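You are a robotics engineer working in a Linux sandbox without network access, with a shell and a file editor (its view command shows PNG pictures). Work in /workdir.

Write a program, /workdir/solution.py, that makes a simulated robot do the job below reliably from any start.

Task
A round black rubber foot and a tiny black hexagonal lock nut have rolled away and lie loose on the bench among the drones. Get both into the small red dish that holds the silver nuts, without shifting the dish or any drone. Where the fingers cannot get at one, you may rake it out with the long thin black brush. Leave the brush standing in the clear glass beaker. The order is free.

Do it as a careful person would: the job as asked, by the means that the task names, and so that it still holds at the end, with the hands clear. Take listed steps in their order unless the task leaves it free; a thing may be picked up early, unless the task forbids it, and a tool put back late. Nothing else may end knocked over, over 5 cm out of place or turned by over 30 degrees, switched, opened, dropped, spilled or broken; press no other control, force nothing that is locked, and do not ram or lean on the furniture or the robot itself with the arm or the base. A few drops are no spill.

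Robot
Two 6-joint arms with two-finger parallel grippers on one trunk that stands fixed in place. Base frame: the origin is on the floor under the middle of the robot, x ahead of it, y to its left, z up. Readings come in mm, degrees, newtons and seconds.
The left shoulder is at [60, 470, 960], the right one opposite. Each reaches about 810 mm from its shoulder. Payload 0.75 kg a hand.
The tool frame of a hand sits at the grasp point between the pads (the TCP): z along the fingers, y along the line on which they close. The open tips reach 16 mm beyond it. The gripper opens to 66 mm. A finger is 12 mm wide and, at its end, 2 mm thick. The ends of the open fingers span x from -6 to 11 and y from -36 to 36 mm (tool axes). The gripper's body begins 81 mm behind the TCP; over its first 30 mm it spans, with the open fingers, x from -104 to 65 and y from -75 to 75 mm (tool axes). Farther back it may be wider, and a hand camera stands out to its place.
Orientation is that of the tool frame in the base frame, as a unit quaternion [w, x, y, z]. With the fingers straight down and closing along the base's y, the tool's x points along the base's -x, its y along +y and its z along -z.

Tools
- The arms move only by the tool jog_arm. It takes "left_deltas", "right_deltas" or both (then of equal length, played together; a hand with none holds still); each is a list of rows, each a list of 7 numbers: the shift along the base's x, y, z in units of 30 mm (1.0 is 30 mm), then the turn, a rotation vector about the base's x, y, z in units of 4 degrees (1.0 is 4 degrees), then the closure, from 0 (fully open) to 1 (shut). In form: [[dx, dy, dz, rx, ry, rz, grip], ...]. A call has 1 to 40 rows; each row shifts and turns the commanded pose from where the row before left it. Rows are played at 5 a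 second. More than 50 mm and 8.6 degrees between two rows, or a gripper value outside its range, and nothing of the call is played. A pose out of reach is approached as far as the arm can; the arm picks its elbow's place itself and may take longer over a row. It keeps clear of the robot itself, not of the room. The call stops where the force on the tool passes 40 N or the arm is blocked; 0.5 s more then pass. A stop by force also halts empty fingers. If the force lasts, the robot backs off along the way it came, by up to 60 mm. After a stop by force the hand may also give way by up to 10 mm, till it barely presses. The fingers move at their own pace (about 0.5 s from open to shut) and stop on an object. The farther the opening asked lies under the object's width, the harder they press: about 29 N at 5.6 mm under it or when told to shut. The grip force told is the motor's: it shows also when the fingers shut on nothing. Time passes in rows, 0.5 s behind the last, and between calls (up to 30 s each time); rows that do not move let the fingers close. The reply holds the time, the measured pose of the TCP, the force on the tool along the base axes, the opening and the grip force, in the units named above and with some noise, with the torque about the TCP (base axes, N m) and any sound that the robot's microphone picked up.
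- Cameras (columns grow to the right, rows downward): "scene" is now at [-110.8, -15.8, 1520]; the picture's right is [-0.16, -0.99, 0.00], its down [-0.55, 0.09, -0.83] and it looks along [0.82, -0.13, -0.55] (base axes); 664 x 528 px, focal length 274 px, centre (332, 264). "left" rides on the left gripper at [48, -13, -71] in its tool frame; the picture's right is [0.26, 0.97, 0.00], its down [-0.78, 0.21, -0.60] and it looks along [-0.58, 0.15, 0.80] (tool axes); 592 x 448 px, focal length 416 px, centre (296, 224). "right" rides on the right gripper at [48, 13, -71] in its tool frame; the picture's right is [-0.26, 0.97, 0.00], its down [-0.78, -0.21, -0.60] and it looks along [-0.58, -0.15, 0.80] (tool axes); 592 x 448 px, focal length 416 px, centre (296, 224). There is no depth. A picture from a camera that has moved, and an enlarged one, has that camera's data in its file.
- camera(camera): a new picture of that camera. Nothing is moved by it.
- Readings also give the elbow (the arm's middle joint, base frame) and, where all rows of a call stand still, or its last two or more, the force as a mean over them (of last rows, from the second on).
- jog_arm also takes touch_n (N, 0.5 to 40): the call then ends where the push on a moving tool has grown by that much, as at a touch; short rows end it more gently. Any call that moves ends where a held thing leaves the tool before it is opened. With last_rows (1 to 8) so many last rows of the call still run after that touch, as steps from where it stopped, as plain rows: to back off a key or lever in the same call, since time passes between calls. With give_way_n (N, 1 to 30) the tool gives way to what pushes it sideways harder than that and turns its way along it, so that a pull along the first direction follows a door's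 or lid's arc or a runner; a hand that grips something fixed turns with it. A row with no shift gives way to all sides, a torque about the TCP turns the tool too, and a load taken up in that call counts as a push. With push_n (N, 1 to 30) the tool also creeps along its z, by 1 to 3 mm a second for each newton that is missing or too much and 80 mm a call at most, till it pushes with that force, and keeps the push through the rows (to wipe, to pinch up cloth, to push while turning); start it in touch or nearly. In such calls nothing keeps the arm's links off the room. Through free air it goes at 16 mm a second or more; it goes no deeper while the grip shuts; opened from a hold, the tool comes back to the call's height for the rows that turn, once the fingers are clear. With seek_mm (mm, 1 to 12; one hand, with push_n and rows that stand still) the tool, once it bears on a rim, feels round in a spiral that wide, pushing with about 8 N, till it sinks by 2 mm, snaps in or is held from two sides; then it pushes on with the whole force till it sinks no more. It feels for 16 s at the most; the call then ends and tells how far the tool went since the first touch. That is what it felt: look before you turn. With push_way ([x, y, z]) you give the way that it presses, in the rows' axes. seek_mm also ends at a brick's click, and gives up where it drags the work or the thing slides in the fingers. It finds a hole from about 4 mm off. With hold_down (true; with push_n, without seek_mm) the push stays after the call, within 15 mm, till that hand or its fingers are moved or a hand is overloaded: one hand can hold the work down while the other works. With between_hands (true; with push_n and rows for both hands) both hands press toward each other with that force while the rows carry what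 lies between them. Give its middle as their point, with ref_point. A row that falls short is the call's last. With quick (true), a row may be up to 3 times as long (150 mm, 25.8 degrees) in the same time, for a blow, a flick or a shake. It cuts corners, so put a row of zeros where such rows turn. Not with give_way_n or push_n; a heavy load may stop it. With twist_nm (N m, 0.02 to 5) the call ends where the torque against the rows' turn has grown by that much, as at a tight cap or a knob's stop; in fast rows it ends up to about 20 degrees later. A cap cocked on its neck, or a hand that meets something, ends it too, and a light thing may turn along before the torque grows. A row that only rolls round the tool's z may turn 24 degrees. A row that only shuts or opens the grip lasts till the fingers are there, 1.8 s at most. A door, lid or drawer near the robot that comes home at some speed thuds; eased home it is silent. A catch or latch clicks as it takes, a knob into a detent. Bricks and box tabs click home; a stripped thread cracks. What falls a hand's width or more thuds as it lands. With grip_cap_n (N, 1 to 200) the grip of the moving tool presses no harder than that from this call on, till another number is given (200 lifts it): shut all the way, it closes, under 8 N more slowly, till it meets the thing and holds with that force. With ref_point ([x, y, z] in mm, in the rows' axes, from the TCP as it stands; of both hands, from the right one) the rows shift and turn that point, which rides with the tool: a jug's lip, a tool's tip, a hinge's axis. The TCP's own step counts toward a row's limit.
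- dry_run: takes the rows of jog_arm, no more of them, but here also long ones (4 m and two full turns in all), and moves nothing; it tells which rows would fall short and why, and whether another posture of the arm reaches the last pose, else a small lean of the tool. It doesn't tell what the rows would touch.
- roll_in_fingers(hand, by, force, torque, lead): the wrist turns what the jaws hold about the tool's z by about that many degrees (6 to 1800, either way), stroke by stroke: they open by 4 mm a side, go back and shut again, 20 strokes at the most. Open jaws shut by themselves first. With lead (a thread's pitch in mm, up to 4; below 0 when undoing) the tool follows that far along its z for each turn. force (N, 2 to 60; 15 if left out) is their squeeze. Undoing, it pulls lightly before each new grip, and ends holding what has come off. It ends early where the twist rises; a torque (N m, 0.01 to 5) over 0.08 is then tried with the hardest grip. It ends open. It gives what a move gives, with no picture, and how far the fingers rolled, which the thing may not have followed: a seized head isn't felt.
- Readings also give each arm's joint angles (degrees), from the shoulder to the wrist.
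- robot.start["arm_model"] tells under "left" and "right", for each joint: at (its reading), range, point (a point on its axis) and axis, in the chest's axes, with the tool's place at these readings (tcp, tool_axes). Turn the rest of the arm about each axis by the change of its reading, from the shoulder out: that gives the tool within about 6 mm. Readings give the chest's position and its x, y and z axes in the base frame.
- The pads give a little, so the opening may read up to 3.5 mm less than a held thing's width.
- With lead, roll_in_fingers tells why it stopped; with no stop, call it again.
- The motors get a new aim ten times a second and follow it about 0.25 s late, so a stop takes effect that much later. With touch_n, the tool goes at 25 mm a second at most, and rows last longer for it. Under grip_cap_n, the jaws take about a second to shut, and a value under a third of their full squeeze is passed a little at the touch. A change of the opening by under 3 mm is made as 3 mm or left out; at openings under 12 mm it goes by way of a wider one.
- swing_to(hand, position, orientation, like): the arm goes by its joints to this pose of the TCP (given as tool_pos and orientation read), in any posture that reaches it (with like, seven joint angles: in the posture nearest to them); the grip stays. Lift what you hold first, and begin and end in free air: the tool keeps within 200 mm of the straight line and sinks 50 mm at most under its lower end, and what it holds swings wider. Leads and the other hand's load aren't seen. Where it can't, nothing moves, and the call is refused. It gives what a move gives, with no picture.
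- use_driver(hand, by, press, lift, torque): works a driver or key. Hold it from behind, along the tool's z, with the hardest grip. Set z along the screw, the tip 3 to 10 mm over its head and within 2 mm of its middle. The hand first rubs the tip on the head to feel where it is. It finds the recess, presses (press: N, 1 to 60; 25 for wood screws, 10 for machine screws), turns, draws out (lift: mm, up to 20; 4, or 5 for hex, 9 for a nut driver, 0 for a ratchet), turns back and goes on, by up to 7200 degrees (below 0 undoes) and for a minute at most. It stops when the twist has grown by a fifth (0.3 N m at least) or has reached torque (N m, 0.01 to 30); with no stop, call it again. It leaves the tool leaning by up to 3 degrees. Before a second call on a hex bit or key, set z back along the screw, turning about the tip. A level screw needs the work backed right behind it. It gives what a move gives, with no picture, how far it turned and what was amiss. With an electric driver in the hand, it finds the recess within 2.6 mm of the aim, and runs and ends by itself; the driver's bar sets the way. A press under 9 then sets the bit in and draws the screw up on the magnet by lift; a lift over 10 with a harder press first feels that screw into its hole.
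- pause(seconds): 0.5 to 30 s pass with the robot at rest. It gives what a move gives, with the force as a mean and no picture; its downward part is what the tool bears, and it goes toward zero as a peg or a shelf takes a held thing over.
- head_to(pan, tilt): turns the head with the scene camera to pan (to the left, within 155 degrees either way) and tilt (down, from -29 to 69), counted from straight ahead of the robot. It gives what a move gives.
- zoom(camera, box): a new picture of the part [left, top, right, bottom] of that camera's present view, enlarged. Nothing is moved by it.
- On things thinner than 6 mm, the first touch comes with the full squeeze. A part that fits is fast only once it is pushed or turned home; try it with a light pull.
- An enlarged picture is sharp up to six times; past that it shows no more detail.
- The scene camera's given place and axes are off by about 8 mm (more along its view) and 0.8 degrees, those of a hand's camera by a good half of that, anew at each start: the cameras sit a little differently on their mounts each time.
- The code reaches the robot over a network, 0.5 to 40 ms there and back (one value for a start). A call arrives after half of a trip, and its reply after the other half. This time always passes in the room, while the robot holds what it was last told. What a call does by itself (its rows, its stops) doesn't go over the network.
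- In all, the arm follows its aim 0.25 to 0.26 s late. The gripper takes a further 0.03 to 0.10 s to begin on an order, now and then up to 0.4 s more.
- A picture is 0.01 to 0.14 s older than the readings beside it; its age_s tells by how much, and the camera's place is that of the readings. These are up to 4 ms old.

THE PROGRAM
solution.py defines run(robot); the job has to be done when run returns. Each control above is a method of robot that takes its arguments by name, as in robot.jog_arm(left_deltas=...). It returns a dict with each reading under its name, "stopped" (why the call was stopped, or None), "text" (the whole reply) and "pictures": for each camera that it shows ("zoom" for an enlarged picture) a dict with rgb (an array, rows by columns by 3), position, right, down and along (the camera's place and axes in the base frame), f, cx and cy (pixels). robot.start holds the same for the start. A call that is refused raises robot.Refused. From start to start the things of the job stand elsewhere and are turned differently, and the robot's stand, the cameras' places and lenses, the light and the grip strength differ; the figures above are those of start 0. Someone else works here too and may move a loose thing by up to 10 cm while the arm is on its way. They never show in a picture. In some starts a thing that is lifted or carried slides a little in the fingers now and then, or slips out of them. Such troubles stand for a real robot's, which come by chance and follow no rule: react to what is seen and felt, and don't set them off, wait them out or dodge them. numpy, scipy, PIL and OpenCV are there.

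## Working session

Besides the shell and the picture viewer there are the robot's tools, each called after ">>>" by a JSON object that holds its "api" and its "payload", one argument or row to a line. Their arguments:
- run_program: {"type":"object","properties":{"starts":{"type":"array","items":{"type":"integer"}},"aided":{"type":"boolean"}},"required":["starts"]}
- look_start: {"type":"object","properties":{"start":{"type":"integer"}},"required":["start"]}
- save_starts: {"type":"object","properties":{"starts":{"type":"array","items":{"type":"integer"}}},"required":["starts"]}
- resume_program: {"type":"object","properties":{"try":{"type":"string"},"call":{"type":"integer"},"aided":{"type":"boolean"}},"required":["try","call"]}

Start 0 reads:
clock: 0.0
left_tool_pos: [266.6, 114.9, 1181.6]
left_orientation: [-0.004, 0.0, 1.0, 0.004]
left_wrist_force: [-0.5, -0.9, 0.2]
left_moment: [-0.02, -0.03, 0.03]
left_opening: 65.9
left_finger_force: 0.0
left_joint angles: [59.8, 20.2, 0.0, 37.5, 0.1, 123.0, 59.8]
left_elbow: [140.0, 331.8, 1221.1]
right_tool_pos: [262.0, -125.4, 1181.6]
right_orientation: [-0.003, -0.001, 1.0, -0.004]
right_wrist_force: [-0.4, -0.5, -0.5]
right_moment: [0.02, -0.03, 0.02]
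right_opening: 65.9
right_finger_force: 0.0
right_joint angles: [59.6, 16.5, 0.0, 43.4, 0.1, 120.8, 59.5]
right_elbow: [131.8, -347.1, 1230.8]
chest position: [-0.1, -0.1, 959.9]
chest axes: [[1.0, 0.0, 0.0], [0.0, 1.0, 0.0], [0.0, 0.0, 1.0]]
head pan, tilt: [-9.3, 33.7]
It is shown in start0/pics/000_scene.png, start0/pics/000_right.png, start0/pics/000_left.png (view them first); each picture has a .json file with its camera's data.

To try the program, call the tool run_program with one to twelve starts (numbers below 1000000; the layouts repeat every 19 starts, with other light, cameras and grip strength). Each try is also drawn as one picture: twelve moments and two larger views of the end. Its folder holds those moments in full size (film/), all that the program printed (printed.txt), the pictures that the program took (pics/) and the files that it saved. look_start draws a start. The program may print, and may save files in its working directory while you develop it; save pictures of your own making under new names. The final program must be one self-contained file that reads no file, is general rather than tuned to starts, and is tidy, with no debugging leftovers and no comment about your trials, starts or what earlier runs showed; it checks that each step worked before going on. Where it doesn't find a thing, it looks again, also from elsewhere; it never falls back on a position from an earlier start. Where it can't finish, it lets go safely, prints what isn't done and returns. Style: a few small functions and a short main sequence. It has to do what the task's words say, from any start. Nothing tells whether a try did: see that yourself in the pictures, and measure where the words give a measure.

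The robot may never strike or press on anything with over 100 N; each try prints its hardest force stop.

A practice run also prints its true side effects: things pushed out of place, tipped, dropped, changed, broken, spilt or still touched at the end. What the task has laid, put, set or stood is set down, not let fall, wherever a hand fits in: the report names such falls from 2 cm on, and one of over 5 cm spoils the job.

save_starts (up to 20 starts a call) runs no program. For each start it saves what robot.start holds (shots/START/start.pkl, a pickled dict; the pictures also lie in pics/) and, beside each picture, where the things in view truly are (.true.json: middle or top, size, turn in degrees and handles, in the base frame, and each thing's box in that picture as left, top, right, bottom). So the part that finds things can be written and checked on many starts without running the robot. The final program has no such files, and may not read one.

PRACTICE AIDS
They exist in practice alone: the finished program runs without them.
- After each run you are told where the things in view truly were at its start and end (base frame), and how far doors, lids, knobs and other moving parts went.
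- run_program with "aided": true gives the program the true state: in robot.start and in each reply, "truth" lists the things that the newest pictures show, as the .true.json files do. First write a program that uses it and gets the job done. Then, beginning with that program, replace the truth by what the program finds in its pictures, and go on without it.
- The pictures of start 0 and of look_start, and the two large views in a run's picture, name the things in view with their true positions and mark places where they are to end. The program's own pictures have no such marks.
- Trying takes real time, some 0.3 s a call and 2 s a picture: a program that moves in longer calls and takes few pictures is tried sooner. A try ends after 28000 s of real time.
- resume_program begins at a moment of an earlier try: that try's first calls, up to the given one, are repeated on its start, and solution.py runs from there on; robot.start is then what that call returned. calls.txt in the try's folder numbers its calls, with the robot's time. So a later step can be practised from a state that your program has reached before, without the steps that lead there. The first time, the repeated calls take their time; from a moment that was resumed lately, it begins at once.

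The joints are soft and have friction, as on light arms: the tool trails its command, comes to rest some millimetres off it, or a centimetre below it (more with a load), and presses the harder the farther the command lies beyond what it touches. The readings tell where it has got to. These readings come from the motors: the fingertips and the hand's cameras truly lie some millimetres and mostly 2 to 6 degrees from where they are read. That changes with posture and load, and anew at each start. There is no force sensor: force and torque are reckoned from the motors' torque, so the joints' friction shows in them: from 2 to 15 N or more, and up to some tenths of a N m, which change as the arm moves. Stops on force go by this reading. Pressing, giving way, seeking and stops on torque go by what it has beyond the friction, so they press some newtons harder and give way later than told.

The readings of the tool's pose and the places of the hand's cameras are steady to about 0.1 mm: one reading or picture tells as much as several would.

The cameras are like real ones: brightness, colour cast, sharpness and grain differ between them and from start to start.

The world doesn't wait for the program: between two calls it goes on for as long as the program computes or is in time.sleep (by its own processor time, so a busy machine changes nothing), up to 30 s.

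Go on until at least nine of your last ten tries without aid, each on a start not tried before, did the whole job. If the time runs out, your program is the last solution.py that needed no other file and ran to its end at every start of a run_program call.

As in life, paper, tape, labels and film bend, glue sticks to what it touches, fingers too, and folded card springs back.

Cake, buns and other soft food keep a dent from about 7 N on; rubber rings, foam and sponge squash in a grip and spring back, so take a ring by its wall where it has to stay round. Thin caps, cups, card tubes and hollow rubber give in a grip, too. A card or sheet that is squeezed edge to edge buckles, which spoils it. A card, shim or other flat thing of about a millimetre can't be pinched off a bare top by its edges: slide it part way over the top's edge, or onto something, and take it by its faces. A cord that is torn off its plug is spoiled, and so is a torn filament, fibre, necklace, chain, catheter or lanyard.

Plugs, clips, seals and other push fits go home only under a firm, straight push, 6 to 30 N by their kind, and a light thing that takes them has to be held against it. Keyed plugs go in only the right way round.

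```bash
cd /workdir; ls -laR . | head -60; cat start0/pics/*.json; nproc; free -g; python3 -V; pip list 2>/dev/null
```

```text
.:
total 16
drwxr-xr-x  4 agent agent 4096 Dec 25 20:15 .
drwxr-xr-x 22 root  root  4096 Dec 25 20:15 ..
drwxr-xr-x  2 agent agent 4096 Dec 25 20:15 pics
drwxr-xr-x  3 agent agent 4096 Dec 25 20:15 start0

./pics:
total 8
drwxr-xr-x 2 agent agent 4096 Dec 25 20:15 .
drwxr-xr-x 4 agent agent 4096 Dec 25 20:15 ..

./start0:
total 12
drwxr-xr-x 3 agent agent 4096 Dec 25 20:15 .
drwxr-xr-x 4 agent agent 4096 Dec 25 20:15 ..
drwxr-xr-x 2 agent agent 4096 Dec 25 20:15 pics

./start0/pics:
total 1384
drwxr-xr-x 2 agent agent   4096 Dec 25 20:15 .
drwxr-xr-x 3 agent agent   4096 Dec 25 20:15 ..
-rw-r--r-- 1 agent agent    195 Jan  1  1970 000_left.json
-rw-r--r-- 1 agent agent 414057 Jan  1  1970 000_left.png
-rw-r--r-- 1 agent agent    197 Jan  1  1970 000_right.json
-rw-r--r-- 1 agent agent 418115 Jan  1  1970 000_right.png
-rw-r--r-- 1 agent agent    198 Jan  1  1970 000_scene.json
-rw-r--r-- 1 agent agent 555104 Jan  1  1970 000_scene.png
{"position": [219.1, 101.6, 1253.1], "right": [-0.256, 0.9666, 0.0106], "down": [0.7799, 0.2001, 0.5932], "along": [0.5712, 0.1601, -0.8051], "f": 415.5, "cx": 296.0, "cy": 224.0, "age_s": 0.025}{"position": [215.5, -112.2, 1252.0], "right": [0.2551, 0.9669, -0.0103], "down": [0.78, -0.1995, 0.5931], "along": [0.5715, -0.1593, -0.8051], "f": 415.5, "cx": 296.0, "cy": 224.0, "age_s": 0.024}{"position": [-110.8, -15.8, 1520.0], "right": [-0.1621, -0.9868, 0.0], "down": [-0.5475, 0.0899, -0.8319], "along": [0.8209, -0.1348, -0.5549], "f": 274.0, "cx": 332.0, "cy": 264.0, "age_s": 0.052}2
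               total        used        free      shared  buff/cache   available
Mem:               3           0           3           0           0           3
Swap:              0           0           0
Python 3.13.15
```

View /workdir/start0/pics/000_scene.png

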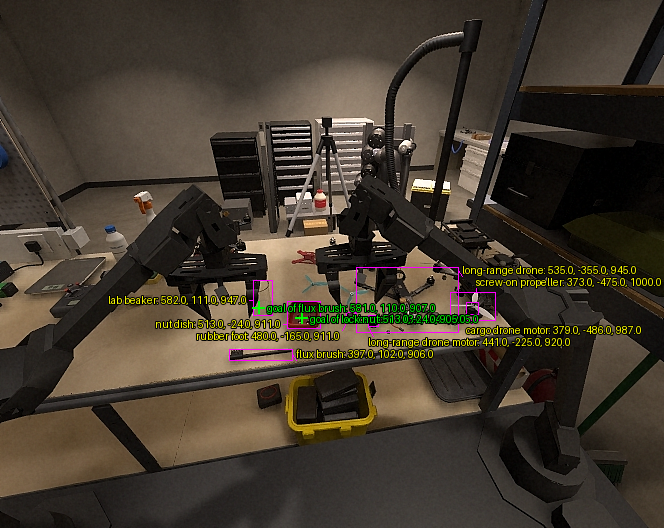

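View /workdir/start0/pics/000_right.png

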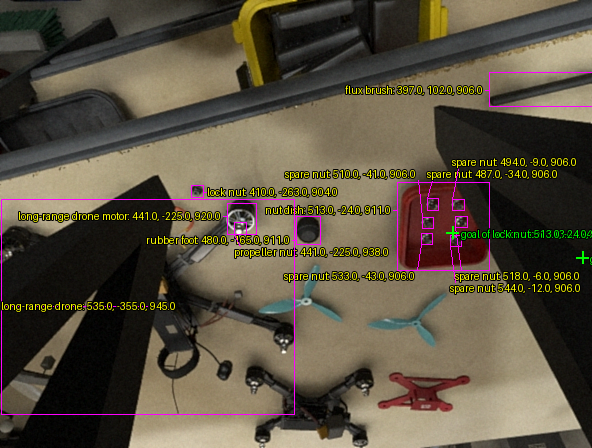

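View /workdir/start0/pics/000_left.png

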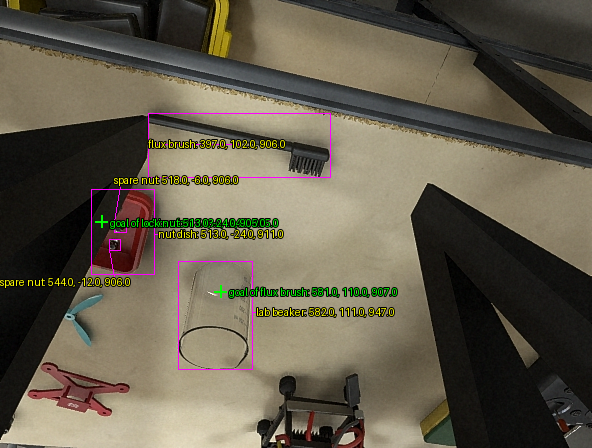

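>>> {"api": "save_starts", "payload": {
  "starts": [0,1,2,3,4,5,6,7,8,9,10,11,12,13,14,15,16,17,18]
}}

```text
shots/0: start.pkl, pics/000_scene.true.json, pics/000_right.true.json, pics/000_left.true.json
shots/1: start.pkl, pics/000_scene.true.json, pics/000_right.true.json, pics/000_left.true.json
shots/2: start.pkl, pics/000_scene.true.json, pics/000_right.true.json, pics/000_left.true.json
shots/3: start.pkl, pics/000_scene.true.json, pics/000_right.true.json, pics/000_left.true.json
shots/4: start.pkl, pics/000_scene.true.json, pics/000_right.true.json, pics/000_left.true.json
shots/5: start.pkl, pics/000_scene.true.json, pics/000_right.true.json, pics/000_left.true.json
shots/6: start.pkl, pics/000_scene.true.json, pics/000_right.true.json, pics/000_left.true.json
shots/7: start.pkl, pics/000_scene.true.json, pics/000_right.true.json, pics/000_left.true.json
shots/8: start.pkl, pics/000_scene.true.json, pics/000_right.true.json, pics/000_left.true.json
shots/9: start.pkl, pics/000_scene.true.json, pics/000_right.true.json, pics/000_left.true.json
shots/10: start.pkl, pics/000_scene.true.json, pics/000_right.true.json, pics/000_left.true.json
shots/11: start.pkl, pics/000_scene.true.json, pics/000_right.true.json, pics/000_left.true.json
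shots/12: start.pkl, pics/000_scene.true.json, pics/000_right.true.json, pics/000_left.true.json
shots/13: start.pkl, pics/000_scene.true.json, pics/000_right.true.json, pics/000_left.true.json
shots/14: start.pkl, pics/000_scene.true.json, pics/000_right.true.json, pics/000_left.true.json
shots/15: start.pkl, pics/000_scene.true.json, pics/000_right.true.json, pics/000_left.true.json
shots/16: start.pkl, pics/000_scene.true.json, pics/000_right.true.json, pics/000_left.true.json
shots/17: start.pkl, pics/000_scene.true.json, pics/000_right.true.json, pics/000_left.true.json
shots/18: start.pkl, pics/000_scene.true.json, pics/000_right.true.json, pics/000_left.true.json
```

```bash
cd /workdir; ls shots/0 shots/0/pics; cat shots/0/pics/000_right.true.json; echo; cat shots/0/pics/000_left.true.json; echo; cat shots/0/pics/000_scene.true.json; python3 -c "
import pickle,pprint
s=pickle.load(open('shots/0/start.pkl','rb'))
for k,v in s.items():
    if k=='pictures':
        for c,p in v.items(): print(c,{a:(b if a!='rgb' else b.shape) for a,b in p.items()})
    else: print(k,':',pprint.pformat(v,width=200))
"; python3 -c "
import importlib.metadata as m
print([(d.name,d.version) for d in m.distributions()])"; which gcc g++ cc clang
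```

```text
shots/0:
pics
start.pkl

shots/0/pics:
000_left.json
000_left.png
000_left.true.json
000_right.json
000_right.png
000_right.true.json
000_scene.json
000_scene.png
000_scene.true.json
{"time_s": 0.0, "things": [{"name": "rubber foot", "centre": [480.0, -165.0, 911.0], "size": [25.0, 25.0, 23.0], "yaw": -97.0, "tilt": 0, "foot_top_z": [900.0, 923.0], "box": [296, 216, 320, 244]}, {"name": "nut dish", "centre": [513.0, -24.0, 911.0], "size": [102.0, 92.0, 22.0], "yaw": 171.0, "tilt": 0, "foot_top_z": [900.0, 922.0], "box": [397, 182, 489, 270]}, {"name": "lock nut", "centre": [410.0, -263.0, 904.0], "size": [11.0, 10.0, 8.0], "yaw": -70.0, "tilt": 0, "foot_top_z": [900.0, 908.0], "box": [191, 185, 203, 197]}, {"name": "flux brush", "centre": [397.0, 102.0, 906.0], "size": [164.0, 14.0, 26.0], "yaw": -90.0, "tilt": 90, "foot_top_z": [898.0, 914.0], "handles": [[388.0, 75.0, 906.0]], "box": [489, 72, 592, 106]}, {"name": "lab beaker", "centre": [582.0, 111.0, 947.0], "size": [75.0, 71.0, 95.0], "yaw": -136.0, "tilt": 0, "foot_top_z": [900.0, 995.0]}, {"name": "propeller nut", "centre": [441.0, -225.0, 938.0], "size": [11.0, 10.0, 8.0], "yaw": -90.0, "tilt": 0, "foot_top_z": [934.0, 941.0], "box": [234, 222, 246, 234]}, {"name": "long-range drone motor", "centre": [441.0, -225.0, 920.0], "moves": "turns", "axis": [0.0, 0.0, 1.0], "pivot": [441.0, -225.0, 910.0], "now": 0.0, "shut_open": [0.0, 360.0], "box": [227, 203, 256, 234]}, {"name": "spare nut", "centre": [487.0, -34.0, 906.0], "size": [11.0, 10.0, 8.0], "yaw": -154.0, "tilt": 0, "foot_top_z": [902.0, 910.0], "box": [427, 198, 438, 210]}, {"name": "spare nut", "centre": [494.0, -9.0, 906.0], "size": [11.0, 10.0, 8.0], "yaw": 177.0, "tilt": 0, "foot_top_z": [902.0, 910.0], "box": [452, 199, 464, 210]}, {"name":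 "spare nut", "centre": [510.0, -41.0, 906.0], "size": [11.0, 10.0, 8.0], "yaw": -140.0, "tilt": 0, "foot_top_z": [902.0, 910.0], "box": [422, 217, 433, 228]}, {"name": "spare nut", "centre": [518.0, -6.0, 906.0], "size": [11.0, 10.0, 8.0], "yaw": -166.0, "tilt": 0, "foot_top_z": [902.0, 910.0], "box": [455, 216, 467, 227]}, {"name": "spare nut", "centre": [533.0, -43.0, 906.0], "size": [11.0, 10.0, 8.0], "yaw": -174.0, "tilt": 0, "foot_top_z": [902.0, 910.0], "box": [421, 233, 432, 244]}, {"name": "spare nut", "centre": [544.0, -12.0, 906.0], "size": [11.0, 10.0, 8.0], "yaw": -170.0, "tilt": 0, "foot_top_z": [902.0, 910.0], "box": [450, 235, 461, 246]}, {"name": "screw-on propeller", "centre": [373.0, -475.0, 1000.0], "size": [109.0, 113.0, 8.0], "yaw": -90.0, "tilt": 0, "foot_top_z": [996.0, 1004.0]}, {"name": "cargo drone motor", "centre": [379.0, -486.0, 987.0], "moves": "turns", "axis": [0.0, 0.0, 1.0], "pivot": [379.0, -486.0, 976.0], "now": -0.0, "shut_open": [0.0, 360.0]}, {"name": "long-range drone", "centre": [535.0, -355.0, 945.0], "size": [279.0, 269.0, 89.0], "yaw": -94.0, "tilt": 0, "foot_top_z": [900.0, 989.0], "box": [1, 199, 294, 414]}]}
{"time_s": 0.0, "things": [{"name": "rubber foot", "centre": [480.0, -165.0, 911.0], "size": [25.0, 25.0, 23.0], "yaw": -97.0, "tilt": 0, "foot_top_z": [900.0, 923.0]}, {"name": "nut dish", "centre": [513.0, -24.0, 911.0], "size": [102.0, 92.0, 22.0], "yaw": 171.0, "tilt": 0, "foot_top_z": [900.0, 922.0], "box": [91, 189, 154, 274]}, {"name": "lock nut", "centre": [410.0, -263.0, 904.0], "size": [11.0, 10.0, 8.0], "yaw": -70.0, "tilt": 0, "foot_top_z": [900.0, 908.0]}, {"name": "flux brush", "centre": [397.0, 102.0, 906.0], "size": [164.0, 14.0, 26.0], "yaw": -90.0, "tilt": 90, "foot_top_z": [898.0, 914.0], "handles": [[388.0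, 75.0, 906.0]], "box": [148, 113, 330, 177]}, {"name": "lab beaker", "centre": [582.0, 111.0, 947.0], "size": [75.0, 71.0, 95.0], "yaw": -136.0, "tilt": 0, "foot_top_z": [900.0, 995.0], "box": [178, 261, 252, 369]}, {"name": "propeller nut", "centre": [441.0, -225.0, 938.0], "size": [11.0, 10.0, 8.0], "yaw": -90.0, "tilt": 0, "foot_top_z": [934.0, 941.0]}, {"name": "long-range drone motor", "centre": [441.0, -225.0, 920.0], "moves": "turns", "axis": [0.0, 0.0, 1.0], "pivot": [441.0, -225.0, 910.0], "now": 0.0, "shut_open": [0.0, 360.0]}, {"name": "spare nut", "centre": [487.0, -34.0, 906.0], "size": [11.0, 10.0, 8.0], "yaw": -154.0, "tilt": 0, "foot_top_z": [902.0, 910.0]}, {"name": "spare nut", "centre": [494.0, -9.0, 906.0], "size": [11.0, 10.0, 8.0], "yaw": 177.0, "tilt": 0, "foot_top_z": [902.0, 910.0]}, {"name": "spare nut", "centre": [510.0, -41.0, 906.0], "size": [11.0, 10.0, 8.0], "yaw": -140.0, "tilt": 0, "foot_top_z": [902.0, 910.0]}, {"name": "spare nut", "centre": [518.0, -6.0, 906.0], "size": [11.0, 10.0, 8.0], "yaw": -166.0, "tilt": 0, "foot_top_z": [902.0, 910.0], "box": [114, 221, 126, 232]}, {"name": "spare nut", "centre": [533.0, -43.0, 906.0], "size": [11.0, 10.0, 8.0], "yaw": -174.0, "tilt": 0, "foot_top_z": [902.0, 910.0]}, {"name": "spare nut", "centre": [544.0, -12.0, 906.0], "size": [11.0, 10.0, 8.0], "yaw": -170.0, "tilt": 0, "foot_top_z": [902.0, 910.0], "box": [109, 239, 120, 250]}, {"name": "screw-on propeller", "centre": [373.0, -475.0, 1000.0], "size": [109.0, 113.0, 8.0], "yaw": -90.0, "tilt": 0, "foot_top_z": [996.0, 1004.0]}, {"name": "cargo drone motor", "centre": [379.0, -486.0, 987.0], "moves": "turns", "axis": [0.0, 0.0, 1.0], "pivot": [379.0, -486.0, 976.0], "now": -0.0, "shut_open": [0.0, 360.0]}, {"name": "long-range drone", "centre":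 [535.0, -355.0, 945.0], "size": [279.0, 269.0, 89.0], "yaw": -94.0, "tilt": 0, "foot_top_z": [900.0, 989.0]}]}
{"time_s": 0.0, "things": [{"name": "rubber foot", "centre": [480.0, -165.0, 911.0], "size": [25.0, 25.0, 23.0], "yaw": -97.0, "tilt": 0, "foot_top_z": [900.0, 923.0], "box": [346, 312, 355, 322]}, {"name": "nut dish", "centre": [513.0, -24.0, 911.0], "size": [102.0, 92.0, 22.0], "yaw": 171.0, "tilt": 0, "foot_top_z": [900.0, 922.0], "box": [287, 301, 320, 328]}, {"name": "lock nut", "centre": [410.0, -263.0, 904.0], "size": [11.0, 10.0, 8.0], "yaw": -70.0, "tilt": 0, "foot_top_z": [900.0, 908.0]}, {"name": "flux brush", "centre": [397.0, 102.0, 906.0], "size": [164.0, 14.0, 26.0], "yaw": -90.0, "tilt": 90, "foot_top_z": [898.0, 914.0], "handles": [[388.0, 75.0, 906.0]], "box": [229, 349, 292, 360]}, {"name": "lab beaker", "centre": [582.0, 111.0, 947.0], "size": [75.0, 71.0, 95.0], "yaw": -136.0, "tilt": 0, "foot_top_z": [900.0, 995.0], "box": [253, 280, 272, 315]}, {"name": "propeller nut", "centre": [441.0, -225.0, 938.0], "size": [11.0, 10.0, 8.0], "yaw": -90.0, "tilt": 0, "foot_top_z": [934.0, 941.0]}, {"name": "long-range drone motor", "centre": [441.0, -225.0, 920.0], "moves": "turns", "axis": [0.0, 0.0, 1.0], "pivot": [441.0, -225.0, 910.0], "now": 0.0, "shut_open": [0.0, 360.0], "box": [368, 315, 378, 326]}, {"name": "spare nut", "centre": [487.0, -34.0, 906.0], "size": [11.0, 10.0, 8.0], "yaw": -154.0, "tilt": 0, "foot_top_z": [902.0, 910.0]}, {"name": "spare nut", "centre": [494.0, -9.0, 906.0], "size": [11.0, 10.0, 8.0], "yaw": 177.0, "tilt": 0, "foot_top_z": [902.0, 910.0]}, {"name": "spare nut", "centre": [510.0, -41.0, 906.0], "size": [11.0, 10.0, 8.0], "yaw": -140.0, "tilt": 0, "foot_top_z": [902.0, 910.0]}, {"name": "spare nut", "centre": [518.0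, -6.0, 906.0], "size": [11.0, 10.0, 8.0], "yaw": -166.0, "tilt": 0, "foot_top_z": [902.0, 910.0]}, {"name": "spare nut", "centre": [533.0, -43.0, 906.0], "size": [11.0, 10.0, 8.0], "yaw": -174.0, "tilt": 0, "foot_top_z": [902.0, 910.0]}, {"name": "spare nut", "centre": [544.0, -12.0, 906.0], "size": [11.0, 10.0, 8.0], "yaw": -170.0, "tilt": 0, "foot_top_z": [902.0, 910.0]}, {"name": "screw-on propeller", "centre": [373.0, -475.0, 1000.0], "size": [109.0, 113.0, 8.0], "yaw": -90.0, "tilt": 0, "foot_top_z": [996.0, 1004.0], "box": [450, 292, 495, 320]}, {"name": "cargo drone motor", "centre": [379.0, -486.0, 987.0], "moves": "turns", "axis": [0.0, 0.0, 1.0], "pivot": [379.0, -486.0, 976.0], "now": -0.0, "shut_open": [0.0, 360.0], "box": [466, 302, 478, 314]}, {"name": "long-range drone", "centre": [535.0, -355.0, 945.0], "size": [279.0, 269.0, 89.0], "yaw": -94.0, "tilt": 0, "foot_top_z": [900.0, 989.0], "box": [356, 267, 458, 332]}]}stopped : None
text : ('clock: 0.0\n'
 'left_tool_pos: [266.6, 114.9, 1181.6]\n'
 'left_orientation: [-0.004, 0.0, 1.0, 0.004]\n'
 'left_wrist_force: [-0.5, -0.9, 0.2]\n'
 'left_moment: [-0.02, -0.03, 0.03]\n'
 'left_opening: 65.9\n'
 'left_finger_force: 0.0\n'
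 'left_joint angles: [59.8, 20.2, 0.0, 37.5, 0.1, 123.0, 59.8]\n'
 'left_elbow: [140.0, 331.8, 1221.1]\n'
 'right_tool_pos: [262.0, -125.4, 1181.6]\n'
 'right_orientation: [-0.003, -0.001, 1.0, -0.004]\n'
 'right_wrist_force: [-0.4, -0.5, -0.5]\n'
 'right_moment: [0.02, -0.03, 0.02]\n'
 'right_opening: 65.9\n'
 'right_finger_force: 0.0\n'
 'right_joint angles: [59.6, 16.5, 0.0, 43.4, 0.1, 120.8, 59.5]\n'
 'right_elbow: [131.8, -347.1, 1230.8]\n'
 'chest position: [-0.1, -0.1, 959.9]\n'
 'chest axes: [[1.0, 0.0, 0.0], [0.0, 1.0, 0.0], [0.0, 0.0, 1.0]]\n'
 'head pan, tilt: [-9.3, 33.7]')
clock : 0.0
left_tool_pos : [266.6, 114.9, 1181.6]
left_orientation : [-0.004, 0.0, 1.0, 0.004]
left_wrist_force : [-0.5, -0.9, 0.2]
left_moment : [-0.02, -0.03, 0.03]
left_opening : 65.9
left_finger_force : 0.0
left_joint angles : [59.8, 20.2, 0.0, 37.5, 0.1, 123.0, 59.8]
left_elbow : [140.0, 331.8, 1221.1]
right_tool_pos : [262.0, -125.4, 1181.6]
right_orientation : [-0.003, -0.001, 1.0, -0.004]
right_wrist_force : [-0.4, -0.5, -0.5]
right_moment : [0.02, -0.03, 0.02]
right_opening : 65.9
right_finger_force : 0.0
right_joint angles : [59.6, 16.5, 0.0, 43.4, 0.1, 120.8, 59.5]
right_elbow : [131.8, -347.1, 1230.8]
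chest position : [-0.1, -0.1, 959.9]
chest axes : [[1.0, 0.0, 0.0], [0.0, 1.0, 0.0], [0.0, 0.0, 1.0]]
head pan, tilt : [-9.3, 33.7]
scene {'position': array([-110.8,  -15.8, 1520. ]), 'right': array([-0.1621, -0.9868,  0.    ]), 'down': array([-0.5475,  0.0899, -0.8319]), 'along': array([ 0.8209, -0.1348, -0.5549]), 'f': 274.0, 'cx': 332.0, 'cy': 264.0, 'age_s': 0.052, 'rgb': (528, 664, 3)}
right {'position': array([ 215.5, -112.2, 1252. ]), 'right': array([ 0.2551,  0.9669, -0.0103]), 'down': array([ 0.78  , -0.1995,  0.5931]), 'along': array([ 0.5715, -0.1593, -0.8051]), 'f': 415.5, 'cx': 296.0, 'cy': 224.0, 'age_s': 0.024, 'rgb': (448, 592, 3)}
left {'position': array([ 219.1,  101.6, 1253.1]), 'right': array([-0.256 ,  0.9666,  0.0106]), 'down': array([0.7799, 0.2001, 0.5932]), 'along': array([ 0.5712,  0.1601, -0.8051]), 'f': 415.5, 'cx': 296.0, 'cy': 224.0, 'age_s': 0.025, 'rgb': (448, 592, 3)}
arm_model : {'left': {'at': [59.77, 20.2, 0.0, 37.49, 0.13, 122.97, 59.81],
          'axis': [[0.0, 0.0, -1.0], [0.864, 0.5034, 0.0], [0.0, 0.0, 0.0], [0.864, 0.5034, 0.0], [-0.4255, 0.7302, -0.5345], [0.8646, 0.5024, -0.0019], [0.0075, -0.009, 0.9999]],
          'point': [[60.0, 470.0, -48.0], [60.0, 470.0, 0.0], [60.0, 470.0, 0.0], [140.3, 332.2, 261.0], [225.4, 186.1, 367.9], [267.9, 113.1, 421.3], [267.2, 114.1, 316.6]],
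          'range': [[-175.0, 175.0], [-104.0, 70.0], [0.0, 0.0], [2.0, 178.0], [-175.0, 175.0], [-105.0, 126.0], [-175.0, 175.0]],
          'slides': [False, False, False, False, False, False, False],
          'tcp': [266.5, 114.9, 221.6],
          'tool_axes': [[-1.0, -0.0002, 0.0067], [-0.0002, 1.0, 0.009], [-0.0067, 0.009, -0.9999]]},
 'right': {'at': [59.6, 16.48, 0.0, 43.42, 0.13, 120.76, 59.55],
           'axis': [[0.0, 0.0, 1.0], [-0.8625, 0.506, 0.0], [0.0, 0.0, 0.0], [-0.8625, 0.506, 0.0], [0.4378, 0.7462, 0.5015], [-0.8631, 0.505, 0.002], [-0.0076, -0.009, -0.9999]],
           'point': [[60.0, -470.0, -48.1], [60.0, -470.0, 0.0], [60.0, -470.0, 0.0], [132.0, -347.3, 270.8], [219.5, -198.1, 371.1], [263.3, -123.5, 421.2], [262.5, -124.4, 316.5]],
           'range': [[-175.0, 175.0], [-104.0, 70.0], [0.0, 0.0], [2.0, 178.0], [-175.0, 175.0], [-105.0, 126.0], [-175.0, 175.0]],
           'slides': [False, False, False, False, False, False, False],
           'tcp': [261.9, -125.3, 221.5],
           'tool_axes': [[-1.0, -0.0013, 0.0068], [-0.0013, 1.0, -0.009], [-0.0068, -0.009, -0.9999]]}}
[('opencv-python-headless', '4.12.0.88'), ('PyOpenGL', '3.1.10'), ('scipy', '1.16.1'), ('pillow', '12.3.0'), ('fsspec', '2024.12.0'), ('numpy', '2.3.5'), ('absl-py', '2.2.2'), ('glfw', '2.10.0'), ('mujoco', '3.10.0'), ('etils', '1.12.0'), ('typing_extensions', '4.15.0'), ('importlib_resources', '6.4.4'), ('zipp', '3.21.0')]which: no gcc in (/usr/local/sbin:/usr/local/bin:/usr/sbin:/usr/bin:/sbin:/bin)
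which: no g++ in (/usr/local/sbin:/usr/local/bin:/usr/sbin:/usr/bin:/sbin:/bin)
which: no cc in (/usr/local/sbin:/usr/local/bin:/usr/sbin:/usr/bin:/sbin:/bin)
which: no clang in (/usr/local/sbin:/usr/local/bin:/usr/sbin:/usr/bin:/sbin:/bin)
```

```bash
cd /workdir; cat > summ.py <<'E'
import json,pickle,numpy as np
from PIL import Image
for s in range(19):
    T={}
    for c in ['scene','left','right']:
        for t in json.load(open(f'shots/{s}/pics/000_{c}.true.json'))['things']:
            T.setdefault(t['name'],t)
    st=pickle.load(open(f'shots/{s}/start.pkl','rb'))
    print(s,st['left_tool_pos'],st['right_tool_pos'],st['head pan, tilt'],st['chest position'], st['pictures']['scene']['f'],st['pictures']['left']['f'],st['pictures']['right']['f'])
    for n,t in T.items():
        if n in('spare nut',) or 'motor' in n or 'prop' in n: continue
        print('    ',n,t['centre'],t.get('size'),t.get('yaw'),t.get('tilt'),t.get('foot_top_z'),t.get('handles',''))
E
python3 summ.py
```

```text
0 [266.6, 114.9, 1181.6] [262.0, -125.4, 1181.6] [-9.3, 33.7] [-0.1, -0.1, 959.9] 274.0 415.5 415.5
     rubber foot [480.0, -165.0, 911.0] [25.0, 25.0, 23.0] -97.0 0 [900.0, 923.0] 
     nut dish [513.0, -24.0, 911.0] [102.0, 92.0, 22.0] 171.0 0 [900.0, 922.0] 
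     lock nut [410.0, -263.0, 904.0] [11.0, 10.0, 8.0] -70.0 0 [900.0, 908.0] 
     flux brush [397.0, 102.0, 906.0] [164.0, 14.0, 26.0] -90.0 90 [898.0, 914.0] [[388.0, 75.0, 906.0]]
     lab beaker [582.0, 111.0, 947.0] [75.0, 71.0, 95.0] -136.0 0 [900.0, 995.0] 
     long-range drone [535.0, -355.0, 945.0] [279.0, 269.0, 89.0] -94.0 0 [900.0, 989.0] 
1 [300.5, 469.7, 1177.4] [302.6, -184.2, 1182.6] [-9.8, 45.2] [0.0, -0.0, 959.8] 259.4 415.5 415.5
     rubber foot [453.0, -201.0, 911.0] [25.0, 25.0, 23.0] 180.0 0 [900.0, 923.0] 
     nut dish [494.0, -38.0, 911.0] [102.0, 92.0, 22.0] -73.0 0 [900.0, 922.0] 
     lock nut [410.0, -313.0, 904.0] [11.0, 10.0, 8.0] -70.0 0 [900.0, 908.0] 
     flux brush [397.0, 52.0, 906.0] [164.0, 14.0, 26.0] -90.0 90 [898.0, 914.0] [[388.0, 25.0, 906.0]]
     lab beaker [624.0, 220.0, 947.0] [75.0, 71.0, 95.0] 159.0 0 [900.0, 995.0] 
     long-range drone [535.0, -405.0, 945.0] [279.0, 269.0, 89.0] -94.0 0 [900.0, 989.0] 
     calibration key [655.0, 563.0, 945.0] None None None None [[655.0, 563.0, 947.0]]
2 [300.4, 469.7, 1179.5] [305.0, -181.2, 1181.6] [-0.2, 39.1] [-0.0, -0.1, 960.0] 327.9 415.5 415.5
     rubber foot [389.0, -117.0, 911.0] [25.0, 25.0, 23.0] -82.0 0 [900.0, 923.0] 
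     nut dish [480.0, -120.0, 911.0] [102.0, 92.0, 22.0] -90.0 0 [900.0, 922.0] 
     lock nut [360.0, -313.0, 904.0] [11.0, 10.0, 8.0] -70.0 0 [900.0, 908.0] 
     flux brush [347.0, 52.0, 906.0] [164.0, 14.0, 26.0] -90.0 90 [898.0, 914.0] [[338.0, 25.0, 906.0]]
     lab beaker [434.0, 258.0, 947.0] [75.0, 71.0, 95.0] 36.0 0 [900.0, 995.0] 
     long-range drone [485.0, -405.0, 945.0] [279.0, 269.0, 89.0] -94.0 0 [900.0, 989.0] 
3 [294.6, 197.8, 1182.2] [300.7, -470.1, 1158.5] [13.1, 37.4] [-0.0, -0.0, 960.0] 279.0 415.5 415.5
     rubber foot [320.0, 4.0, 911.0] [25.0, 25.0, 23.0] 52.0 0 [900.0, 923.0] 
     nut dish [449.0, 69.0, 911.0] [102.0, 92.0, 22.0] -46.0 0 [900.0, 922.0] 
     flux brush [347.0, 152.0, 906.0] [164.0, 14.0, 26.0] -90.0 90 [898.0, 914.0] [[338.0, 125.0, 906.0]]
     lab beaker [434.0, 396.0, 947.0] [75.0, 71.0, 95.0] -10.0 0 [900.0, 995.0] 
     cargo drone tracking ball [362.0, -509.0, 1109.0] [16.0, 15.0, 15.0] 178.0 0 [1101.0, 1116.0] 
     cargo drone [439.0, -578.0, 1000.0] [258.0, 306.0, 201.0] 178.0 0 [900.0, 1101.0] 
4 [300.4, 470.2, 1178.2] [301.0, -187.4, 1182.1] [-5.7, 52.4] [-0.0, 0.1, 959.9] 335.9 415.5 415.5
     rubber foot [360.0, -198.0, 911.0] [25.0, 25.0, 23.0] -88.0 0 [900.0, 923.0] 
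     nut dish [449.0, -89.0, 911.0] [102.0, 92.0, 22.0] -87.0 0 [900.0, 922.0] 
     lock nut [360.0, -313.0, 904.0] [11.0, 10.0, 8.0] -70.0 0 [900.0, 908.0] 
     flux brush [347.0, 52.0, 906.0] [164.0, 14.0, 26.0] -90.0 90 [898.0, 914.0] [[338.0, 25.0, 906.0]]
     lab beaker [544.0, 247.0, 947.0] [75.0, 71.0, 95.0] 72.0 0 [900.0, 995.0] 
     long-range drone [485.0, -405.0, 945.0] [279.0, 269.0, 89.0] -94.0 0 [900.0, 989.0] 
     calibration key [605.0, 563.0, 945.0] None None None None [[605.0, 563.0, 947.0]]
5 [298.4, 191.4, 1182.5] [266.8, -115.3, 1181.6] [4.2, 42.8] [0.1, 0.1, 960.1] 319.2 415.5 415.5
     rubber foot [383.0, -51.0, 911.0] [25.0, 25.0, 23.0] -35.0 0 [900.0, 923.0] 
     nut dish [494.0, 27.0, 911.0] [102.0, 92.0, 22.0] -55.0 0 [900.0, 922.0] 
     lock nut [410.0, -213.0, 904.0] [11.0, 10.0, 8.0] -70.0 0 [900.0, 908.0] 
     flux brush [397.0, 152.0, 906.0] [164.0, 14.0, 26.0] -90.0 90 [898.0, 914.0] [[388.0, 125.0, 906.0]]
     lab beaker [604.0, 274.0, 947.0] [75.0, 71.0, 95.0] 91.0 0 [900.0, 995.0] 
     long-range drone [534.0, -305.0, 945.0] [279.0, 269.0, 89.0] -94.0 0 [900.0, 989.0] 
6 [259.7, 130.7, 1182.1] [300.3, -470.5, 1158.2] [-9.6, 45.5] [-0.1, -0.2, 960.1] 281.0 415.5 415.5
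     rubber foot [481.0, -56.0, 911.0] [25.0, 25.0, 23.0] 44.0 0 [900.0, 923.0] 
     nut dish [436.0, 61.0, 911.0] [102.0, 92.0, 22.0] 11.0 0 [900.0, 922.0] 
     flux brush [347.0, 102.0, 906.0] [164.0, 14.0, 26.0] -90.0 90 [898.0, 914.0] [[338.0, 75.0, 906.0]]
     lab beaker [517.0, 209.0, 947.0] [75.0, 71.0, 95.0] 94.0 0 [900.0, 995.0] 
     cargo drone tracking ball [362.0, -559.0, 1109.0] [16.0, 15.0, 15.0] 178.0 0 [1101.0, 1116.0] 
     cargo drone [439.0, -628.0, 1000.0] [258.0, 306.0, 201.0] 178.0 0 [900.0, 1101.0] 
     long-range drone [485.0, -355.0, 945.0] [279.0, 269.0, 89.0] -94.0 0 [900.0, 989.0] 
7 [266.4, 115.1, 1181.8] [262.7, -123.7, 1182.0] [0.3, 49.4] [0.2, -0.2, 960.1] 280.1 415.5 415.5
     rubber foot [377.0, -143.0, 911.0] [25.0, 25.0, 23.0] 45.0 0 [900.0, 923.0] 
     nut dish [516.0, -59.0, 911.0] [102.0, 92.0, 22.0] 107.0 0 [900.0, 922.0] 
     flux brush [397.0, 52.0, 906.0] [164.0, 14.0, 26.0] -90.0 90 [898.0, 914.0] [[388.0, 25.0, 906.0]]
     lab beaker [606.0, 271.0, 947.0] [75.0, 71.0, 95.0] 144.0 0 [900.0, 995.0] 
8 [266.4, 116.6, 1181.6] [251.6, -144.5, 1182.0] [-2.9, 55.0] [-0.1, -0.1, 960.0] 264.0 415.5 415.5
     rubber foot [462.0, -156.0, 911.0] [25.0, 25.0, 23.0] -162.0 0 [900.0, 923.0] 
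     nut dish [506.0, -3.0, 911.0] [102.0, 92.0, 22.0] 67.0 0 [900.0, 922.0] 
     lock nut [410.0, -263.0, 904.0] [11.0, 10.0, 8.0] -70.0 0 [900.0, 908.0] 
     flux brush [397.0, 102.0, 906.0] [164.0, 14.0, 26.0] -90.0 90 [898.0, 914.0] [[388.0, 75.0, 906.0]]
     lab beaker [480.0, 129.0, 947.0] [75.0, 71.0, 95.0] 84.0 0 [900.0, 995.0] 
     long-range drone [535.0, -355.0, 945.0] [279.0, 269.0, 89.0] -94.0 0 [900.0, 989.0] 
9 [300.6, 469.7, 1178.5] [256.9, -135.4, 1181.7] [-8.5, 48.7] [0.1, -0.1, 960.1] 261.2 415.5 415.5
     rubber foot [402.0, -163.0, 911.0] [25.0, 25.0, 23.0] -112.0 0 [900.0, 923.0] 
     nut dish [505.0, 6.0, 911.0] [102.0, 92.0, 22.0] -29.0 0 [900.0, 922.0] 
     lock nut [410.0, -263.0, 904.0] [11.0, 10.0, 8.0] -70.0 0 [900.0, 908.0] 
     flux brush [397.0, 102.0, 906.0] [164.0, 14.0, 26.0] -90.0 90 [898.0, 914.0] [[388.0, 75.0, 906.0]]
     lab beaker [578.0, 279.0, 947.0] [75.0, 71.0, 95.0] -65.0 0 [900.0, 995.0] 
     long-range drone [535.0, -355.0, 945.0] [279.0, 269.0, 89.0] -94.0 0 [900.0, 989.0] 
     calibration key [655.0, 613.0, 945.0] None None None None [[655.0, 613.0, 947.0]]
10 [300.1, 470.1, 1177.0] [270.2, -106.2, 1181.0] [6.8, 33.4] [0.3, -0.1, 959.9] 266.9 415.5 415.5
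     rubber foot [411.0, -87.0, 911.0] [25.0, 25.0, 23.0] -20.0 0 [900.0, 923.0] 
     nut dish [519.0, -6.0, 911.0] [102.0, 92.0, 22.0] 76.0 0 [900.0, 922.0] 
     lock nut [410.0, -263.0, 904.0] [11.0, 10.0, 8.0] -70.0 0 [900.0, 908.0] 
     flux brush [397.0, 102.0, 906.0] [164.0, 14.0, 26.0] -90.0 90 [898.0, 914.0] [[388.0, 75.0, 906.0]]
     lab beaker [549.0, 254.0, 947.0] [75.0, 71.0, 95.0] 16.0 0 [900.0, 995.0] 
     long-range drone [535.0, -355.0, 945.0] [279.0, 269.0, 89.0] -94.0 0 [900.0, 989.0] 
     calibration key [655.0, 613.0, 945.0] None None None None [[655.0, 613.0, 947.0]]
11 [300.1, 470.4, 1158.4] [263.2, -122.6, 1181.2] [-0.5, 45.6] [-0.2, -0.0, 959.9] 336.4 415.5 415.5
     rubber foot [487.0, -222.0, 911.0] [25.0, 25.0, 23.0] 115.0 0 [900.0, 923.0] 
     nut dish [558.0, -79.0, 911.0] [102.0, 92.0, 22.0] 19.0 0 [900.0, 922.0] 
     lock nut [460.0, -313.0, 904.0] [11.0, 10.0, 8.0] -70.0 0 [900.0, 908.0] 
     flux brush [447.0, 52.0, 906.0] [164.0, 14.0, 26.0] -90.0 90 [898.0, 914.0] [[438.0, 25.0, 906.0]]
     lab beaker [614.0, 229.0, 947.0] [75.0, 71.0, 95.0] -164.0 0 [900.0, 995.0] 
12 [300.5, 470.4, 1176.9] [259.2, -131.0, 1181.7] [-13.7, 35.5] [-0.1, 0.0, 960.2] 256.1 415.5 415.5
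     rubber foot [335.0, -207.0, 911.0] [25.0, 25.0, 23.0] 145.0 0 [900.0, 923.0] 
     nut dish [444.0, -12.0, 911.0] [102.0, 92.0, 22.0] -164.0 0 [900.0, 922.0] 
     lock nut [360.0, -313.0, 904.0] [11.0, 10.0, 8.0] -70.0 0 [900.0, 908.0] 
     flux brush [347.0, 52.0, 906.0] [164.0, 14.0, 26.0] -90.0 90 [898.0, 914.0] [[338.0, 25.0, 906.0]]
     lab beaker [442.0, 179.0, 947.0] [75.0, 71.0, 95.0] -58.0 0 [900.0, 995.0] 
     calibration key [605.0, 563.0, 945.0] None None None None [[605.0, 563.0, 947.0]]
     pitch stick [653.0, 571.0, 969.0] None None None None [[653.0, 571.0, 972.0]]
     long-range drone [485.0, -405.0, 945.0] [279.0, 269.0, 89.0] -94.0 0 [900.0, 989.0] 
     roll gimbal [653.0, 571.0, 936.0] None None None None 
     throttle stick [640.0, 659.0, 966.0] None None None None [[638.0, 659.0, 969.0]]
13 [253.1, 143.3, 1181.7] [300.4, -470.0, 1158.4] [5.1, 52.4] [0.2, -0.2, 959.9] 276.7 415.5 415.5
     rubber foot [326.0, -104.0, 911.0] [25.0, 25.0, 23.0] 49.0 0 [900.0, 923.0] 
     nut dish [460.0, 38.0, 911.0] [102.0, 92.0, 22.0] -8.0 0 [900.0, 922.0] 
     flux brush [347.0, 152.0, 906.0] [164.0, 14.0, 26.0] -90.0 90 [898.0, 914.0] [[338.0, 125.0, 906.0]]
     lab beaker [512.0, 404.0, 947.0] [75.0, 71.0, 95.0] -37.0 0 [900.0, 995.0] 
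     cargo drone tracking ball [362.0, -509.0, 1109.0] [16.0, 15.0, 15.0] 178.0 0 [1101.0, 1116.0] 
     cargo drone [439.0, -578.0, 1000.0] [258.0, 306.0, 201.0] 178.0 0 [900.0, 1101.0] 
14 [300.3, 470.4, 1158.3] [257.3, -134.1, 1182.4] [-7.2, 36.7] [-0.1, 0.1, 960.0] 254.7 415.5 415.5
     rubber foot [375.0, -159.0, 911.0] [25.0, 25.0, 23.0] -148.0 0 [900.0, 923.0] 
     nut dish [462.0, -17.0, 911.0] [102.0, 92.0, 22.0] 26.0 0 [900.0, 922.0] 
     lock nut [360.0, -313.0, 904.0] [11.0, 10.0, 8.0] -70.0 0 [900.0, 908.0] 
     flux brush [347.0, 52.0, 906.0] [164.0, 14.0, 26.0] -90.0 90 [898.0, 914.0] [[338.0, 25.0, 906.0]]
     lab beaker [419.0, 290.0, 947.0] [75.0, 71.0, 95.0] 156.0 0 [900.0, 995.0] 
     calibration key [605.0, 563.0, 945.0] None None None None [[605.0, 563.0, 947.0]]
     pitch stick [653.0, 571.0, 969.0] None None None None [[653.0, 571.0, 972.0]]
     roll gimbal [653.0, 571.0, 936.0] None None None None 
     long-range drone [484.0, -405.0, 945.0] [279.0, 269.0, 89.0] -94.0 0 [900.0, 989.0] 
     throttle stick [640.0, 659.0, 966.0] None None None None [[638.0, 659.0, 969.0]]
15 [270.7, 106.1, 1181.6] [304.9, -180.3, 1182.2] [1.4, 40.5] [-0.1, 0.2, 960.1] 328.8 415.5 415.5
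     rubber foot [372.0, -36.0, 911.0] [25.0, 25.0, 23.0] 43.0 0 [900.0, 923.0] 
     nut dish [480.0, -70.0, 911.0] [102.0, 92.0, 22.0] -90.0 0 [900.0, 922.0] 
     lock nut [360.0, -263.0, 904.0] [11.0, 10.0, 8.0] -70.0 0 [900.0, 908.0] 
     flux brush [347.0, 102.0, 906.0] [164.0, 14.0, 26.0] -90.0 90 [898.0, 914.0] [[338.0, 75.0, 906.0]]
     lab beaker [556.0, 158.0, 947.0] [75.0, 71.0, 95.0] 157.0 0 [900.0, 995.0] 
     long-range drone [485.0, -355.0, 945.0] [279.0, 269.0, 89.0] -94.0 0 [900.0, 989.0] 
     cargo drone tracking ball [361.0, -543.0, 1076.0] [13.0, 12.0, 12.0] 178.0 0 [1070.0, 1082.0] 
16 [270.3, 107.0, 1182.3] [300.7, -470.0, 1158.3] [-9.6, 40.7] [-0.0, -0.0, 960.2] 301.1 415.5 415.5
     rubber foot [404.0, 45.0, 911.0] [25.0, 25.0, 23.0] 117.0 0 [900.0, 923.0] 
     nut dish [480.0, -20.0, 911.0] [102.0, 92.0, 22.0] -90.0 0 [900.0, 922.0] 
     flux brush [347.0, 152.0, 906.0] [164.0, 14.0, 26.0] -90.0 90 [898.0, 914.0] [[338.0, 125.0, 906.0]]
     lab beaker [419.0, 135.0, 947.0] [75.0, 71.0, 95.0] 99.0 0 [900.0, 995.0] 
     cargo drone tracking ball [362.0, -509.0, 1109.0] [16.0, 15.0, 15.0] 178.0 0 [1101.0, 1116.0] 
     cargo drone [439.0, -578.0, 1000.0] [258.0, 306.0, 201.0] 178.0 0 [900.0, 1101.0] 
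17 [305.3, 181.2, 1182.2] [300.6, -470.2, 1158.2] [13.5, 51.6] [-0.1, 0.0, 959.9] 257.8 415.5 415.5
     rubber foot [324.0, -52.0, 911.0] [25.0, 25.0, 23.0] 154.0 0 [900.0, 923.0] 
     nut dish [447.0, 22.0, 911.0] [102.0, 92.0, 22.0] 159.0 0 [900.0, 922.0] 
     flux brush [347.0, 102.0, 906.0] [164.0, 14.0, 26.0] -90.0 90 [898.0, 914.0] [[338.0, 75.0, 906.0]]
     lab beaker [398.0, 318.0, 947.0] [75.0, 71.0, 95.0] -74.0 0 [900.0, 995.0] 
     cargo drone tracking ball [361.0, -543.0, 1076.0] [13.0, 12.0, 12.0] 178.0 0 [1070.0, 1082.0] 
     cargo drone [439.0, -628.0, 1000.0] [258.0, 306.0, 201.0] 178.0 0 [900.0, 1101.0] 
     long-range drone [485.0, -355.0, 945.0] [279.0, 269.0, 89.0] -94.0 0 [900.0, 989.0] 
18 [273.6, 225.8, 1182.4] [300.8, -470.8, 1158.0] [2.1, 50.9] [0.2, 0.0, 960.1] 301.9 415.5 415.5
     rubber foot [363.0, -22.0, 911.0] [25.0, 25.0, 23.0] 38.0 0 [900.0, 923.0] 
     nut dish [390.0, 81.0, 911.0] [102.0, 92.0, 22.0] -89.0 0 [900.0, 922.0] 
     flux brush [297.0, 202.0, 906.0] [164.0, 14.0, 26.0] -90.0 90 [898.0, 914.0] [[288.0, 175.0, 906.0]]
     lab beaker [418.0, 295.0, 947.0] [75.0, 71.0, 95.0] -112.0 0 [900.0, 995.0] 
     cargo drone tracking ball [312.0, -459.0, 1109.0] [16.0, 15.0, 15.0] 178.0 0 [1101.0, 1116.0] 
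     cargo drone [389.0, -528.0, 1000.0] [258.0, 306.0, 201.0] 178.0 0 [900.0, 1101.0] 
```

```bash
cd /workdir; cat > sheet.py <<'E'
import sys,pickle,numpy as np,cv2
def sheet(imgs,cols,path,labels=None,scale=1.0):
    h=max(i.shape[0] for i in imgs); w=max(i.shape[1] for i in imgs)
    rows=(len(imgs)+cols-1)//cols
    S=np.zeros((rows*h,cols*w,3),np.uint8)
    for k,i in enumerate(imgs):
        i=i.copy()
        if labels: cv2.putText(i,str(labels[k]),(5,20),0,0.7,(255,255,0),2)
        S[(k//cols)*h:(k//cols)*h+i.shape[0],(k%cols)*w:(k%cols)*w+i.shape[1]]=i
    if scale!=1: S=cv2.resize(S,None,fx=scale,fy=scale,interpolation=cv2.INTER_AREA)
    cv2.imwrite(path,S[:,:,::-1])
if __name__=='__main__':
    ims=[];lab=[]
    for s in [1,2,3,4]:
        st=pickle.load(open(f'shots/{s}/start.pkl','rb'))
        for c in ['scene','left','right']:
            ims.append(st['pictures'][c]['rgb']);lab.append(f'{s} {c}')
    sheet(ims,3,'/tmp/a.png',lab)
E
python3 sheet.py
```

```text
(no output)
```

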